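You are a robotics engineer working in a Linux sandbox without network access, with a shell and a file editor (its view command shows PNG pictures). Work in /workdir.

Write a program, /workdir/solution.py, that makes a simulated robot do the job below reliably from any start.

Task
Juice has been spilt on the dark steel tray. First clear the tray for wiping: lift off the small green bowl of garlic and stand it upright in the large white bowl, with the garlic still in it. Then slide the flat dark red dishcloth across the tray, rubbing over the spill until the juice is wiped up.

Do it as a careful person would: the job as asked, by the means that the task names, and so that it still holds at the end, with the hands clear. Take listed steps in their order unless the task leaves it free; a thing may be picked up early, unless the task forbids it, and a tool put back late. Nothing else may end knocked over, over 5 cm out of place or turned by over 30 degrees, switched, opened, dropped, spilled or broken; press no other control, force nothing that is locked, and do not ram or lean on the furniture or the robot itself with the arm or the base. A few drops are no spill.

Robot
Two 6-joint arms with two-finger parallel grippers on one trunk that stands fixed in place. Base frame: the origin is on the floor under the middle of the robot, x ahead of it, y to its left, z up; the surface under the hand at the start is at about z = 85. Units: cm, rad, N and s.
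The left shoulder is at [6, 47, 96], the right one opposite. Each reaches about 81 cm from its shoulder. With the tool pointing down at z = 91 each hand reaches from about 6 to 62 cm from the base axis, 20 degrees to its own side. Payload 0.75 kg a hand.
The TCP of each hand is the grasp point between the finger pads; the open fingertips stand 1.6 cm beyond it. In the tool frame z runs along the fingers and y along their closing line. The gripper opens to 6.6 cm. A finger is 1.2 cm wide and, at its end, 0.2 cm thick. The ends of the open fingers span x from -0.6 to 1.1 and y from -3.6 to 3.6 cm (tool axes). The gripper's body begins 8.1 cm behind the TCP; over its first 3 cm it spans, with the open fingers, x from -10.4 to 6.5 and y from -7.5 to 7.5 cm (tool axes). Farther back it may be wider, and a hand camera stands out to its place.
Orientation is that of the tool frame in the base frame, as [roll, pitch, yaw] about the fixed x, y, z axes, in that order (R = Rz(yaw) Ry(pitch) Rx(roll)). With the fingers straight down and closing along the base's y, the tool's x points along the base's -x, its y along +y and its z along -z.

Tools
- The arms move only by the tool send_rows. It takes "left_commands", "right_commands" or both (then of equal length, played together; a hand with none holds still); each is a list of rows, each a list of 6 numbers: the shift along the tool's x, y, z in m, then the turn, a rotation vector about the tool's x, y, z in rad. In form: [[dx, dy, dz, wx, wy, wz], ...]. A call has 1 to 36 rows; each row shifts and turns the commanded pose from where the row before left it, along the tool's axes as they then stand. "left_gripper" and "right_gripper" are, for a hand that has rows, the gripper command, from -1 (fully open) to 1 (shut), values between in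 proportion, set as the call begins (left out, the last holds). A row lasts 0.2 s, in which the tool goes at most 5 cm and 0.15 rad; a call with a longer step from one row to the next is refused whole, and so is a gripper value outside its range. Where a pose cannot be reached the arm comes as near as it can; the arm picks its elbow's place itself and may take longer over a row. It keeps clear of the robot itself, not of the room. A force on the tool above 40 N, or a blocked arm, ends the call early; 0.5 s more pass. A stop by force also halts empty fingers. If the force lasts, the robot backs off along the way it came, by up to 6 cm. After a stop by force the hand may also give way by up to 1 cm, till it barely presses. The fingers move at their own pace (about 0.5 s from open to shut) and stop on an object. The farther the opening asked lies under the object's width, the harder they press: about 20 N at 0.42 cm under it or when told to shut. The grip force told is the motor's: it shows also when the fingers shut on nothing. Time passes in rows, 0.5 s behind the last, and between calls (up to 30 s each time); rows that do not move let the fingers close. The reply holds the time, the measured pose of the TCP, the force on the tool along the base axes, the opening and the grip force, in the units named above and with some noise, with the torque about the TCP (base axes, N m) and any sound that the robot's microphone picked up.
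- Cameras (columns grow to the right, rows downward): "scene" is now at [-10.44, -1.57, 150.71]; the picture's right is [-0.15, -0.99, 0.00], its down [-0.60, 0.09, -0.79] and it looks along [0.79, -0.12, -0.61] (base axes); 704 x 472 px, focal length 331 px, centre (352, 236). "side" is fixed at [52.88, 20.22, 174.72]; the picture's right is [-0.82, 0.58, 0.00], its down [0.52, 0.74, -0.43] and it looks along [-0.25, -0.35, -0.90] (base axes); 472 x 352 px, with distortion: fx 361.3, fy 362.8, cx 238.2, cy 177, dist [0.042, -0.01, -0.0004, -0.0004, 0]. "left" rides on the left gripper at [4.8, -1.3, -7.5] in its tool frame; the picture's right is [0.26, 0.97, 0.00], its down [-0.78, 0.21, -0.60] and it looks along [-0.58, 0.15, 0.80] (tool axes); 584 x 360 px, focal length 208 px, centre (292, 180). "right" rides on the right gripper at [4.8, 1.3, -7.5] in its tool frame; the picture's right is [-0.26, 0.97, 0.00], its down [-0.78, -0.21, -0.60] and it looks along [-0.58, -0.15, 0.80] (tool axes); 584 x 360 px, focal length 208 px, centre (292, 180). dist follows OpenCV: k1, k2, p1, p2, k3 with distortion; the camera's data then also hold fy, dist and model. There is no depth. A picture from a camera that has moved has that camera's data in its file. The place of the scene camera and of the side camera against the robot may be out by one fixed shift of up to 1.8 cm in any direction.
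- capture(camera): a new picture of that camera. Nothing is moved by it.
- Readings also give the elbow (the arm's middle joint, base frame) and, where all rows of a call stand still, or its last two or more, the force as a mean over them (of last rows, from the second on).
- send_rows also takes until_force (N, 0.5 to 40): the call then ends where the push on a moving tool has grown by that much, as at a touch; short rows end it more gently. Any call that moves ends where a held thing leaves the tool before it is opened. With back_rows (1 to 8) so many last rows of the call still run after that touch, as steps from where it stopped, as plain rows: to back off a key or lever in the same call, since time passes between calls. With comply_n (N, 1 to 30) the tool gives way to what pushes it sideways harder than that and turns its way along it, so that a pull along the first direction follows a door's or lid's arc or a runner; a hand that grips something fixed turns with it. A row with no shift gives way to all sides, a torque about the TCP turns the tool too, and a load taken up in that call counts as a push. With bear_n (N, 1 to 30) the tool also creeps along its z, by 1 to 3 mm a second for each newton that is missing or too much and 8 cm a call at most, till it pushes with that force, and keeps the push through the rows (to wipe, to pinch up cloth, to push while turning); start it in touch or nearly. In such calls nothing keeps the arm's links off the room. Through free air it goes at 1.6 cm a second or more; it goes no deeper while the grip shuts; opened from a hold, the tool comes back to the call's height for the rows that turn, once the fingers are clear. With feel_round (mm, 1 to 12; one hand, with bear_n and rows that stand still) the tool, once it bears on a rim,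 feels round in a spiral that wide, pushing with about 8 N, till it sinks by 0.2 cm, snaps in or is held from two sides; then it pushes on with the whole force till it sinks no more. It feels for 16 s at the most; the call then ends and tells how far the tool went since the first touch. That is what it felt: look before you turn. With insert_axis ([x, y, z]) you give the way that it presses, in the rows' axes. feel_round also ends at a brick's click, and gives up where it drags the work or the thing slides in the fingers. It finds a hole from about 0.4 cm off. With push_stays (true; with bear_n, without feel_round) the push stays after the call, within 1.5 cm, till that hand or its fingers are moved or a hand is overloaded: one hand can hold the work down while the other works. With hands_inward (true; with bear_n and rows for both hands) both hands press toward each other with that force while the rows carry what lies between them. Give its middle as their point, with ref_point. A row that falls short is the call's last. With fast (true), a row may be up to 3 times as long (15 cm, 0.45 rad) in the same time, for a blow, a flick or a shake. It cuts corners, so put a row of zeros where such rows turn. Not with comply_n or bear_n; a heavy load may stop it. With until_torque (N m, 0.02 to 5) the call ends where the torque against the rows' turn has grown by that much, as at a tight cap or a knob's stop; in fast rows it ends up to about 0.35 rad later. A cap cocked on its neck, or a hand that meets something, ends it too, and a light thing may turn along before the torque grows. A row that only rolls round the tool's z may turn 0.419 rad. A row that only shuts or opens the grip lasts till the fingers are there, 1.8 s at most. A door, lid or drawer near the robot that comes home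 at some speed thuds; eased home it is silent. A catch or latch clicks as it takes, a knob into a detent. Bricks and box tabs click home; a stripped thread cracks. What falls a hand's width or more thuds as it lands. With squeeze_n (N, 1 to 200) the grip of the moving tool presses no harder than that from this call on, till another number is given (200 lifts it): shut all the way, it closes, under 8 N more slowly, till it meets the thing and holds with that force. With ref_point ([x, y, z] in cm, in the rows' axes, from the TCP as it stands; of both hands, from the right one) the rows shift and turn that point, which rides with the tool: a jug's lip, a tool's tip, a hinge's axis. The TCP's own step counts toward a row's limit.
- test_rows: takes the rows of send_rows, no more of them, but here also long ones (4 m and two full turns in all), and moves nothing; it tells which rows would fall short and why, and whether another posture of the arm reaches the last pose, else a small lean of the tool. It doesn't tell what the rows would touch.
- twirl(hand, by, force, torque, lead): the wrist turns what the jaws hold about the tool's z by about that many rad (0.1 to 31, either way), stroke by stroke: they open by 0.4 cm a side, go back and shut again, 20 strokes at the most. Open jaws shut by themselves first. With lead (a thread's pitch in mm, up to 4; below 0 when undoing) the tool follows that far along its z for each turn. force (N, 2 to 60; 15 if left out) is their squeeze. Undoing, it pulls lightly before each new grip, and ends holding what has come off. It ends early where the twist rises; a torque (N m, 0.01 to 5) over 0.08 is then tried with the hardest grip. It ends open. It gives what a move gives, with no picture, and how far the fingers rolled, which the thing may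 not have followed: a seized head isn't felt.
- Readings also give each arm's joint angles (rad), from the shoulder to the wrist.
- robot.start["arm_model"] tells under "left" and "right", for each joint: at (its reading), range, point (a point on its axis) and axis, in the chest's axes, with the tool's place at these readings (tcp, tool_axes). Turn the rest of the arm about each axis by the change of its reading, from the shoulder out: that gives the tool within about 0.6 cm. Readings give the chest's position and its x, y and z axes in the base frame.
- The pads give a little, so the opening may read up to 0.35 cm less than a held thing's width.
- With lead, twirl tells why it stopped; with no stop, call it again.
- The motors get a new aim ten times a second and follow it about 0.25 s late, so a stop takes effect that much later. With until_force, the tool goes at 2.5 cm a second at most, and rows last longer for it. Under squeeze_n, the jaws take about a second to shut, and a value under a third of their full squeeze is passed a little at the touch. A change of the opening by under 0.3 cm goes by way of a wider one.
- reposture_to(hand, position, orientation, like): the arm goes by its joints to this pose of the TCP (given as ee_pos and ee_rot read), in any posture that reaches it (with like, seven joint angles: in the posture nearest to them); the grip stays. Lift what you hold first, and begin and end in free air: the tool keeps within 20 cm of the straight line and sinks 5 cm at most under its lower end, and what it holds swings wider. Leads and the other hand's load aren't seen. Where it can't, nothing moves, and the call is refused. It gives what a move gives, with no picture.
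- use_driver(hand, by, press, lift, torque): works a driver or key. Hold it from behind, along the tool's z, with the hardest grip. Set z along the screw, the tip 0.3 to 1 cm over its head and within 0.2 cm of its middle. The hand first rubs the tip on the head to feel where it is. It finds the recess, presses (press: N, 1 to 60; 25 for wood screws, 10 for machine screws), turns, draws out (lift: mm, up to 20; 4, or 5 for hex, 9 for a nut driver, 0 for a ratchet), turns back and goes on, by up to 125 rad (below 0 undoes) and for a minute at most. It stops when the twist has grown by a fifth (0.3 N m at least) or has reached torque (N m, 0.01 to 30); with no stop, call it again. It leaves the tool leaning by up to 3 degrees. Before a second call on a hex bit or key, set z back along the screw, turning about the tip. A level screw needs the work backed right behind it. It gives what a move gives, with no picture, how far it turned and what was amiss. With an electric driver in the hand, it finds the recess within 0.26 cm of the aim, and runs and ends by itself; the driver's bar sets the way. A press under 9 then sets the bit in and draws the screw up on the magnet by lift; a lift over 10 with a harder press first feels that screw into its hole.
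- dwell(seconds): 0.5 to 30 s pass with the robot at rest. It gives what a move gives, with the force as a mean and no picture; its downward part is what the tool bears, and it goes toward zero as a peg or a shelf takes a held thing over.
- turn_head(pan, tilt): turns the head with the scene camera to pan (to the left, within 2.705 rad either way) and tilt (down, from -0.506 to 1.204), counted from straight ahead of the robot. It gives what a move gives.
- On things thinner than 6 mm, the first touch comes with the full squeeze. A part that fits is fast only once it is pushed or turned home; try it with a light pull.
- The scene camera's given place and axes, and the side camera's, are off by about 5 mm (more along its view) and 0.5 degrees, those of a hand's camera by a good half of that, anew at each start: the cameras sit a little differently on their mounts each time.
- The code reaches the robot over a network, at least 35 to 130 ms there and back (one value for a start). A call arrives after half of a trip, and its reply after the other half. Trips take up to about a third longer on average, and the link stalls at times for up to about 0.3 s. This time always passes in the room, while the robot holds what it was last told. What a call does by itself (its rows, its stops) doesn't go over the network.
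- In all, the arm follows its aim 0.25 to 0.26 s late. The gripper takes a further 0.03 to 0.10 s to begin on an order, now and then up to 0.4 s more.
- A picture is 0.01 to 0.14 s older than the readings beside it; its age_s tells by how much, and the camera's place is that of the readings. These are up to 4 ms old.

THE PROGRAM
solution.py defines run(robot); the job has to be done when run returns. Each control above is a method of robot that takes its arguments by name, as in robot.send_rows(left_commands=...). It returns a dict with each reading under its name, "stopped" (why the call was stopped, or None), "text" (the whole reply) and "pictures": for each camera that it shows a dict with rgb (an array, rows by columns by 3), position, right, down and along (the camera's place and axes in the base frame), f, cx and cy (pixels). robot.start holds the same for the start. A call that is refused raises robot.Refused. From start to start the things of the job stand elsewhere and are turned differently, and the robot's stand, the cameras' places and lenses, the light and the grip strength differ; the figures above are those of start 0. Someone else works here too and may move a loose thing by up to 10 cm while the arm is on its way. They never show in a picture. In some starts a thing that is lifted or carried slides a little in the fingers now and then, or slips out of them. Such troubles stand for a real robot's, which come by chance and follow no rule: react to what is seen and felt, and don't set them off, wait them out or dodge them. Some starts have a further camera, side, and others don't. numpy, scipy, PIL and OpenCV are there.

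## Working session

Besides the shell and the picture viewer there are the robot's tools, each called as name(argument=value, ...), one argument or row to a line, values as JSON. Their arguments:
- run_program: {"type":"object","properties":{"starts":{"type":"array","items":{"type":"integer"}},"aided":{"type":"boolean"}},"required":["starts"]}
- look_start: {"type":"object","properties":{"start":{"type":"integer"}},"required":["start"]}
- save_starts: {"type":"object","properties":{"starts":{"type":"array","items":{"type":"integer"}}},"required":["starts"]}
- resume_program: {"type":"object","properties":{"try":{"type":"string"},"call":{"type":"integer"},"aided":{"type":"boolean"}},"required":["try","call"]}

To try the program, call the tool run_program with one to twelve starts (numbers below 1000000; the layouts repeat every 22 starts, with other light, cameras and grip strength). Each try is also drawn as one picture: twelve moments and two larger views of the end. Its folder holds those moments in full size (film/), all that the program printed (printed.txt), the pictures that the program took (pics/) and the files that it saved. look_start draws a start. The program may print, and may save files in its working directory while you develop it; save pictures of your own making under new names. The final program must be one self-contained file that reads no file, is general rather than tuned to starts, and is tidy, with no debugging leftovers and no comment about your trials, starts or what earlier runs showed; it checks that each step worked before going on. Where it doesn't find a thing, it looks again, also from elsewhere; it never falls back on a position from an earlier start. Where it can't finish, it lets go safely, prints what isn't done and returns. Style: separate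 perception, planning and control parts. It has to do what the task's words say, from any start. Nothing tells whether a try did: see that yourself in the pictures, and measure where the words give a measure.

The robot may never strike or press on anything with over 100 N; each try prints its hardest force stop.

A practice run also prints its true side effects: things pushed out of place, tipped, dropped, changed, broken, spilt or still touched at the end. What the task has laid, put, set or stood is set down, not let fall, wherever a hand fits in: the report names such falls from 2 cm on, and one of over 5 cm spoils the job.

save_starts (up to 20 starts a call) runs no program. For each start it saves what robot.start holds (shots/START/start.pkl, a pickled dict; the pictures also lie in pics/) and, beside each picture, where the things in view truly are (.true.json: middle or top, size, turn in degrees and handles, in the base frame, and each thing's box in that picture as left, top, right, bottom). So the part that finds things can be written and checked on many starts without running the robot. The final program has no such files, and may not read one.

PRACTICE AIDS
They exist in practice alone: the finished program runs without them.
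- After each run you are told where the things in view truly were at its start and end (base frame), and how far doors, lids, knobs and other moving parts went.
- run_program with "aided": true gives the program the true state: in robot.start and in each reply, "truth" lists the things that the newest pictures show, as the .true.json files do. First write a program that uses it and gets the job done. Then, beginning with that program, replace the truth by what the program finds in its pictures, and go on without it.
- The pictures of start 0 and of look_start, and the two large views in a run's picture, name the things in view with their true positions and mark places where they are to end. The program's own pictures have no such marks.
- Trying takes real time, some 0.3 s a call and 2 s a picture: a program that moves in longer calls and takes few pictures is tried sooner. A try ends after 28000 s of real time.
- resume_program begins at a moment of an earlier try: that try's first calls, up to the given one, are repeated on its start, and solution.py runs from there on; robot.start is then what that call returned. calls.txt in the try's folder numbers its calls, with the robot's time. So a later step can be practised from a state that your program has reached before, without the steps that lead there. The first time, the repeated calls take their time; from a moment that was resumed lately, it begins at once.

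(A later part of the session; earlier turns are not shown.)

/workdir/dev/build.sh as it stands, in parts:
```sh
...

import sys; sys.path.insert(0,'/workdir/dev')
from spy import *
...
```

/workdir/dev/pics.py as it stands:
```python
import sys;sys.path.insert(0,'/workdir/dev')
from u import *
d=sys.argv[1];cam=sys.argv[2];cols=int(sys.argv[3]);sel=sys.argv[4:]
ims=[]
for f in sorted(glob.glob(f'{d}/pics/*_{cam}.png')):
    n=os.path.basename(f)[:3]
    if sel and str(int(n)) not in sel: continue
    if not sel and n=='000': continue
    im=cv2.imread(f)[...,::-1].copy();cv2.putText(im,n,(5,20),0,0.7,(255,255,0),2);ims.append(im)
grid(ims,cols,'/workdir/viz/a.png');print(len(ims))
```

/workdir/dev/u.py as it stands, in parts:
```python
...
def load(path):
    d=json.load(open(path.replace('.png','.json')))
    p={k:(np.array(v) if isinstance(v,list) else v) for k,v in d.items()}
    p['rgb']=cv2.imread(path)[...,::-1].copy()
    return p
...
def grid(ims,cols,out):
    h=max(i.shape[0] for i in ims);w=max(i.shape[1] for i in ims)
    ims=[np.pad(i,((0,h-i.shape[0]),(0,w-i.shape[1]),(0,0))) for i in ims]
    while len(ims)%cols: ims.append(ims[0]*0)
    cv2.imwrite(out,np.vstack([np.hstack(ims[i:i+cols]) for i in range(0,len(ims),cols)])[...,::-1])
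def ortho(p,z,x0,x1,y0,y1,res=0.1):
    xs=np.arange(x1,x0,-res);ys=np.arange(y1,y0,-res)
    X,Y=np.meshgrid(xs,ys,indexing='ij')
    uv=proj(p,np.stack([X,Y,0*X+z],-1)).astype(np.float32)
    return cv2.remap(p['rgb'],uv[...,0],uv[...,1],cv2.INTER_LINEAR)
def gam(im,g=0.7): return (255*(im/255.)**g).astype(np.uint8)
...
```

```bash
cd /workdir && cat > dev/ends.py <<'E'
"""end state of runs from the side camera (or scene): python3 dev/ends.py RUNPREFIX"""
import sys;sys.path.insert(0,'/workdir/dev')
from u import *
ims=[]
ds=[d for a in sys.argv[1:] for d in sorted(glob.glob(f'/workdir/runs/{a}*'),key=lambda d:int(d.split('start')[-1]))]
for d in ds:
    fs=[f for f in sorted(glob.glob(d+'/pics/*_side.png')) if '000_' not in f] or sorted(glob.glob(d+'/pics/*_scene.png'))
    im=gam(ortho(load(fs[-1]),86,17,75,-44,35,0.18),0.7).copy()
    cv2.putText(im,d.split('/')[-1],(5,315),0,0.5,(255,0,255),1);ims.append(im)
grid(ims,3,'/workdir/viz/a.png')
E
python3 dev/ends.py 012
```

```text
(no output)
```

View /workdir/viz/a.png

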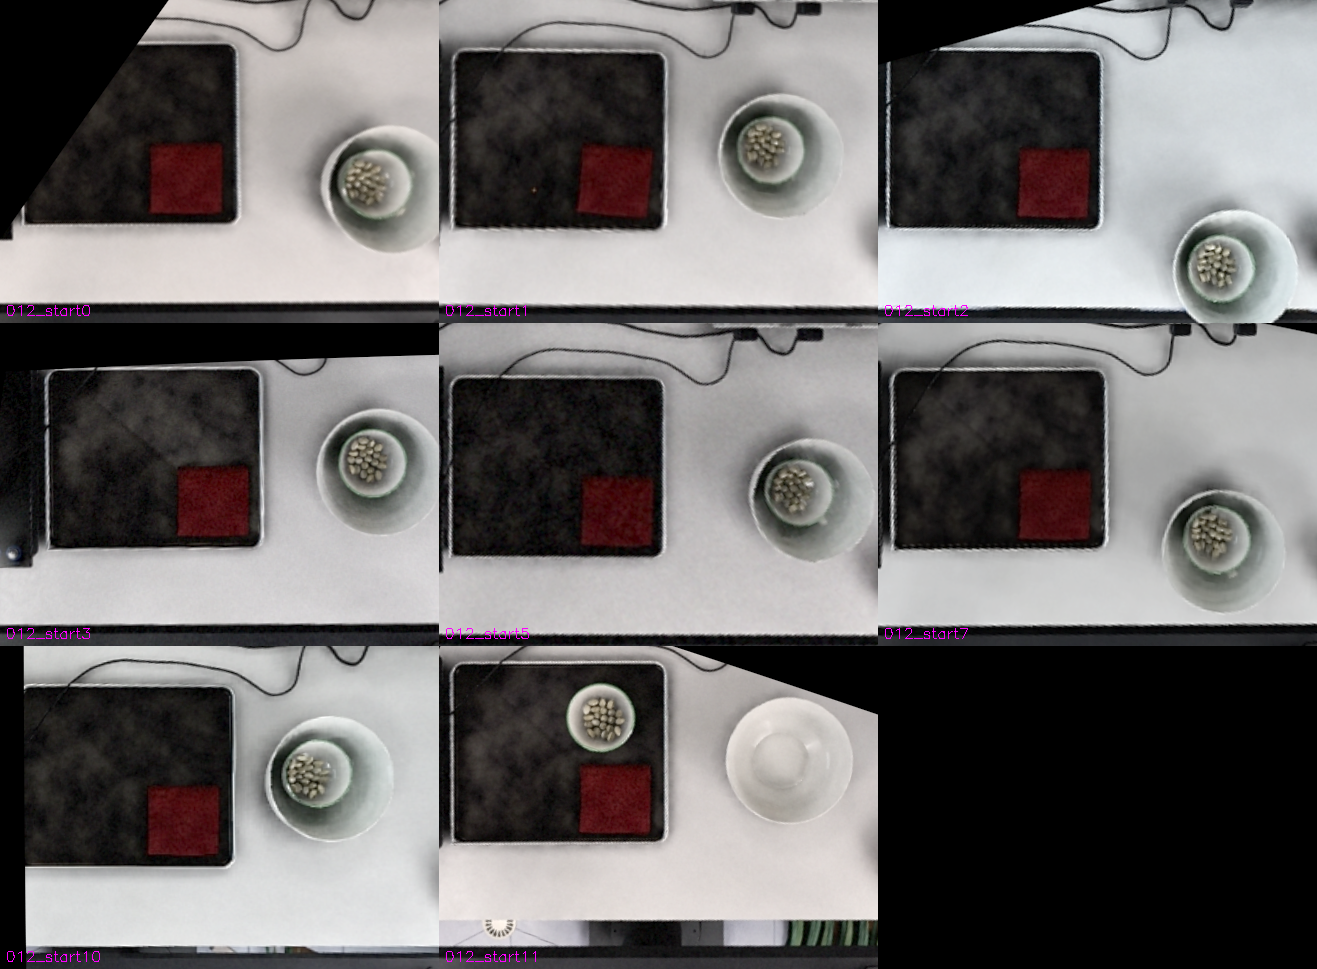

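```bash
cd /workdir && cat > dev/film.py <<'E'
"""amplified orange change on the tray, side camera, start vs each later picture"""
import sys;sys.path.insert(0,'/workdir/dev')
from u import *
ims=[]
ds=[d for a in sys.argv[2:] for d in sorted(glob.glob(f'/workdir/runs/{a}*'),key=lambda d:int(d.split('start')[-1]))]
for d in ds:
    fs=sorted(glob.glob(d+'/pics/*_side.png'))
    if len(fs)<2: continue
    o=lambda f: cv2.GaussianBlur(ortho(load(f),85.4,32,70,-10,34,0.2).astype(np.float32),(0,0),1.5)
    a=o(fs[0])
    for f in fs[-int(sys.argv[1]):]:
        b=o(f);dd=(b[...,0]-b[...,2])-(a[...,0]-a[...,2]);ab=b[...,0]-b[...,2]
        m=np.abs(dd)>40
        v=np.where(m,ab-np.median(ab[40:90,40:120]),dd)
        im=np.repeat(np.clip(128+v*14,0,255).astype(np.uint8)[...,None],3,2).copy()
        cv2.putText(im,d.split('/')[-1],(5,15),0,0.45,(255,0,255),1);ims.append(im)
grid(ims,6,'/workdir/viz/a.png')
E
python3 dev/film.py 3 008; cp viz/a.png viz/b.png; python3 dev/film.py 1 012; python3 dev/pics.py runs/012_start1 left 2 >/dev/null; cp viz/a.png viz/c.png; python3 dev/film.py 1 012; python3 -c "
import sys;sys.path.insert(0,'dev')
from u import *
r=lambda f:cv2.imread(f)[...,::-1]
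ims=[r('viz/b.png'),r('viz/a.png'),r('viz/c.png')];w=max(i.shape[1] for i in ims)
cv2.imwrite('viz/a.png',np.vstack([np.pad(i,((0,0),(0,w-i.shape[1]),(0,0))) for i in ims])[...,::-1])"
```

```text
(no output)
```

View /workdir/viz/a.png

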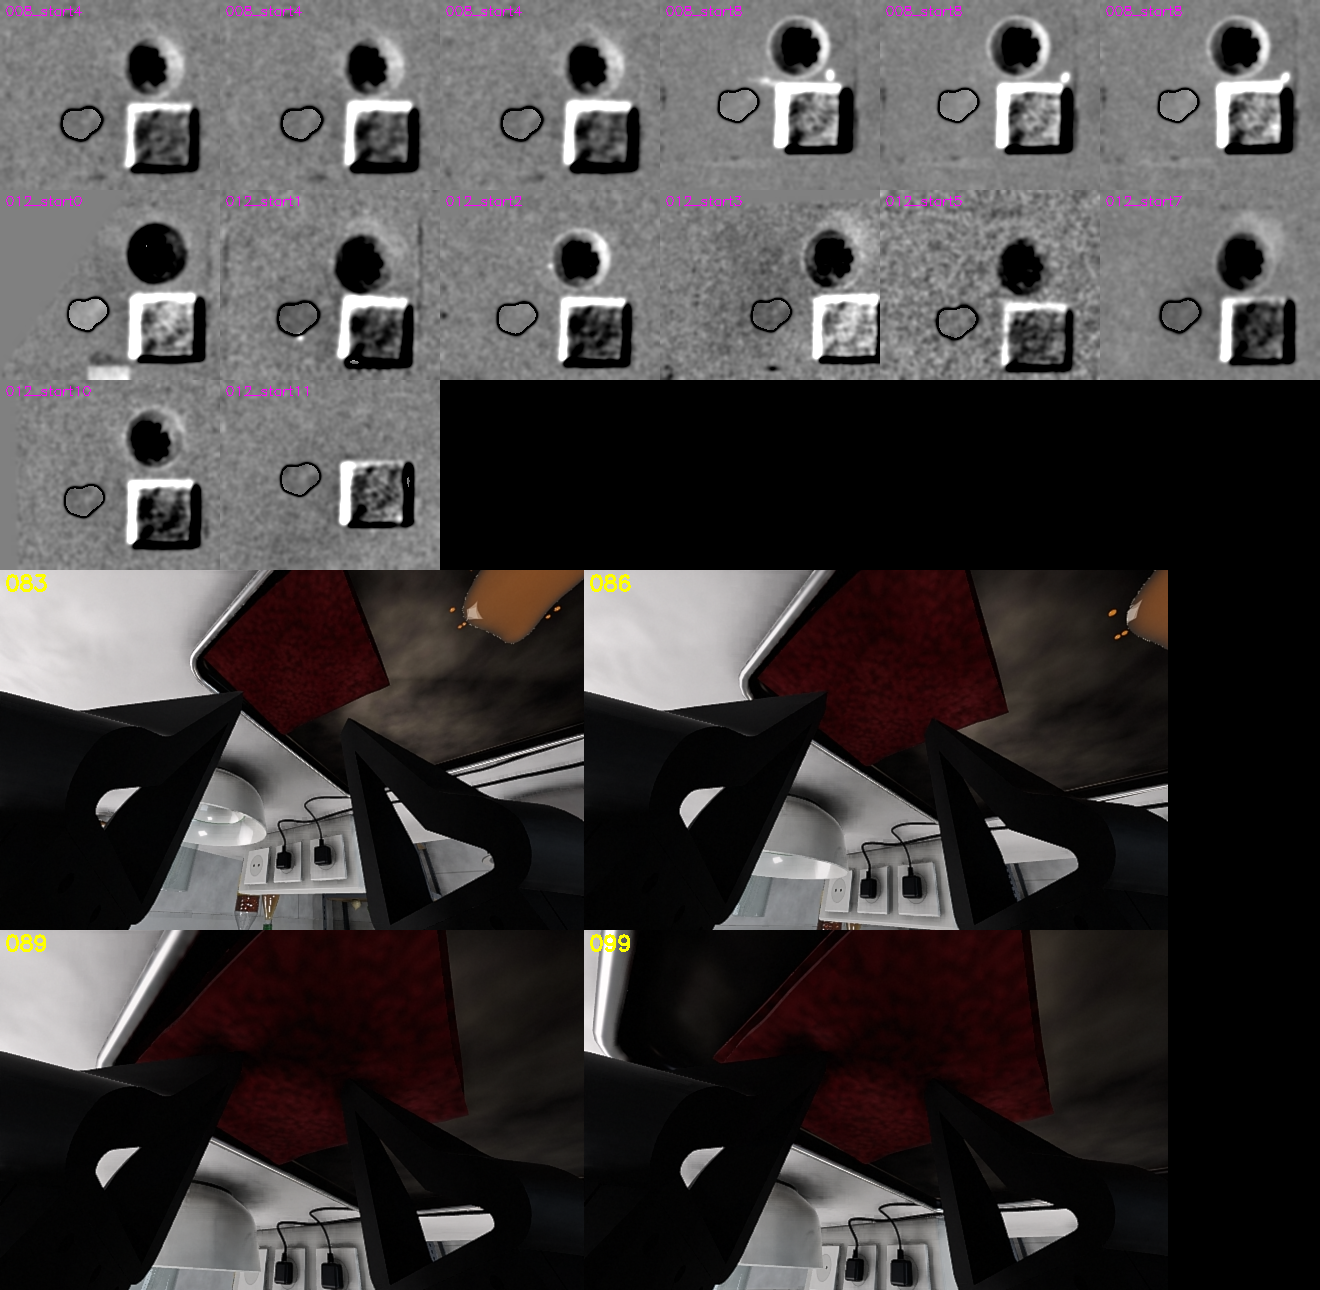

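```bash
cd /workdir && cat > solution.py <<'E'
import sys; sys.path.insert(0,'/workdir/dev')
from prog import *
def run(robot):
    with open('log.txt','w') as f:
        def go(rows):
            r=robot.send_rows(right_commands=rows); print(r['clock'],r['right_ee_pos'],r['right_joint angles'],r['stopped'],[l for l in r['text'].split('\n') if not l.startswith(('left_','right_','chest','clock','head'))],[k for k in r if not k.startswith(('left','right'))],file=f)
        go([[0,0,-0.025,0,0,0]]+[[0,0,0.03,0,0,0]]*4)
        go([[0,0,0.02,0,0,0]]*2)
        go([[0,0,-0.03,0,0,0]]*6)
        go([[0,0,0.02,0,0,0]]*5)
        go([[-0.045,0,0,0,0,0]]*12)
        go([[0.02,0,0,0,0,0]]*5)
E
```

```text
(no output)
```

resume_program(
  try="012_start11",
  call=10,
)

```text
start 11: the program ran to its end; ended at 20 s after 6 calls; force stops 0; side effects: none; picture: runs/013_start11/film.png
truly, at the start (base frame, cm): green bowl middle [61.5, 5.1, 88.0], turned -90.0 degrees; mince bowl top [54.1, -26.6, 85.7], turned -156.0 degrees; dark red dishcloth middle [46.7, 1.8, 86.0], its own corners [[40.6, 8.3, 85.7], [40.5, -4.2, 85.7], [41.0, -4.5, 86.3], [40.9, 8.0, 86.3]], 52% lying open; cooker power key middle [40.3, 36.4, 91.0], slid to -0.0 (shut 0.0, open 0.2); cooker more key middle [40.3, 39.7, 91.0], slid to -0.0 (shut 0.0, open 0.2); dark steel tray middle [55.5, 13.1, 85.8], turned -90.0 degrees; large white bowl middle [54.1, -26.6, 89.3], turned -156.0 degrees; cooker less key middle [40.3, 42.8, 91.0], slid to -0.0 (shut 0.0, open 0.2); chopper cord middle [62.8, 22.8, 95.5]
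truly, at the end (base frame, cm): green bowl middle [61.5, 5.1, 88.0], turned -90.0 degrees; mince bowl top [54.1, -26.6, 85.7], turned -156.0 degrees; dark red dishcloth middle [46.7, 1.8, 86.0], its own corners [[40.6, 8.3, 85.7], [40.5, -4.2, 85.7], [41.0, -4.5, 86.3], [40.9, 8.0, 86.3]], 52% lying open; brown bowl middle [34.5, -50.5, 87.6], turned -90.0 degrees; cooker more key middle [40.3, 39.7, 91.0], slid to -0.0 (shut 0.0, open 0.2); cooker less key middle [40.3, 42.8, 91.0], slid to -0.0 (shut 0.0, open 0.2); cooker power key middle [40.3, 36.4, 91.0], slid to -0.0 (shut 0.0, open 0.2); large white bowl middle [54.1, -26.6, 89.3], turned -156.0 degrees; soup spoon middle [41.0, -62.0, 85.9], turned -2.0 degrees; teal chopper motor middle [36.2, 72.1, 108.3], turned -152.0 degrees; teal chopper lid middle [38.1, 73.1, 99.2], turned -66.0 degrees; measuring jug middle [69.0, -64.0, 92.2], turned -70.0 degrees; wooden spatula middle [42.0, -71.5, 85.6], turned 2.0 degrees; cooker plug middle [80.2, -29.0, 92.8], turned -90.0 degrees; steel stock pot middle [60.5, 47.4, 100.5], turned -90.0 degrees; black induction cooker middle [55.7, 47.3, 88.0], turned -90.0 degrees
truly, parts that move: cooker power key slides from 0 (shut) to 2 (open) mm: -0 at the start, -0 to -0 on the way, -0 at the end; cooker more key slides from 0 (shut) to 2 (open) mm: -0 at the start, -0 to -0 on the way, -0 at the end; cooker less key slides from 0 (shut) to 2 (open) mm: -0 at the start, -0 to -0 on the way, -0 at the end; top right drawer unit drawer slides from 0 (shut) to 495 (open) mm: 0 at the start, 0 to 0 on the way, 0 at the end
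```

```bash
cd /workdir && cat runs/013_start11/log.txt
```

```text
11.7 [20.77, -40.47, 123.1] [0.398, -0.469, 0.0, 1.412, 0.017, 2.192, 0.41] None ['right hand out of reach, approached as far as the arm can: row 1 (row 1: joint 5 at its end (1 is at the shoulder); short by 2.2 cm and 0.0 rad)', "right joints allow a turn about the tool's z of: [2.618, -3.316]"] ['stopped', 'text', 'clock', 'chest position', 'chest axes', 'head pan, tilt', 'pictures']
12.8 [21.2, -40.19, 119.41] [0.401, -0.517, 0.0, 1.588, 0.017, 2.072, 0.412] None ["right joints allow a turn about the tool's z of: [2.618, -3.316]"] ['stopped', 'text', 'clock', 'chest position', 'chest axes', 'head pan, tilt', 'pictures']
13.8 [20.86, -40.37, 123.2] [0.403, -0.466, 0.0, 1.407, 0.017, 2.192, 0.412] None ['right hand out of reach, approached as far as the arm can: row 2 (row 2: joint 5 at its end (1 is at the shoulder); short by 2.0 cm and 0.0 rad)', "right joints allow a turn about the tool's z of: [2.618, -3.316]"] ['stopped', 'text', 'clock', 'chest position', 'chest axes', 'head pan, tilt', 'pictures']
15.7 [21.13, -39.95, 113.47] [0.417, -0.595, 0.0, 1.852, 0.017, 1.885, 0.424] None ["right joints allow a turn about the tool's z of: [2.618, -3.491]"] ['stopped', 'text', 'clock', 'chest position', 'chest axes', 'head pan, tilt', 'pictures']
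18.3 [54.35, -39.91, 112.91] [0.138, 0.695, 0.0, 0.248, 0.021, 2.159, 0.154] None ['right hand out of reach, approached as far as the arm can: row 8 (row 8: joint 5 at its end (1 is at the shoulder); short by 3.9 cm and 0.0 rad)', "right joints allow a turn about the tool's z of: [2.793, -3.142]"] ['stopped', 'text', 'clock', 'chest position', 'chest axes', 'head pan, tilt', 'pictures']
19.9 [43.92, -40.14, 112.59] [0.169, 0.133, 0.0, 1.182, 0.021, 1.845, 0.176] None ["right joints allow a turn about the tool's z of: [2.793, -3.142]"] ['stopped', 'text', 'clock', 'chest position', 'chest axes', 'head pan, tilt', 'pictures']
```

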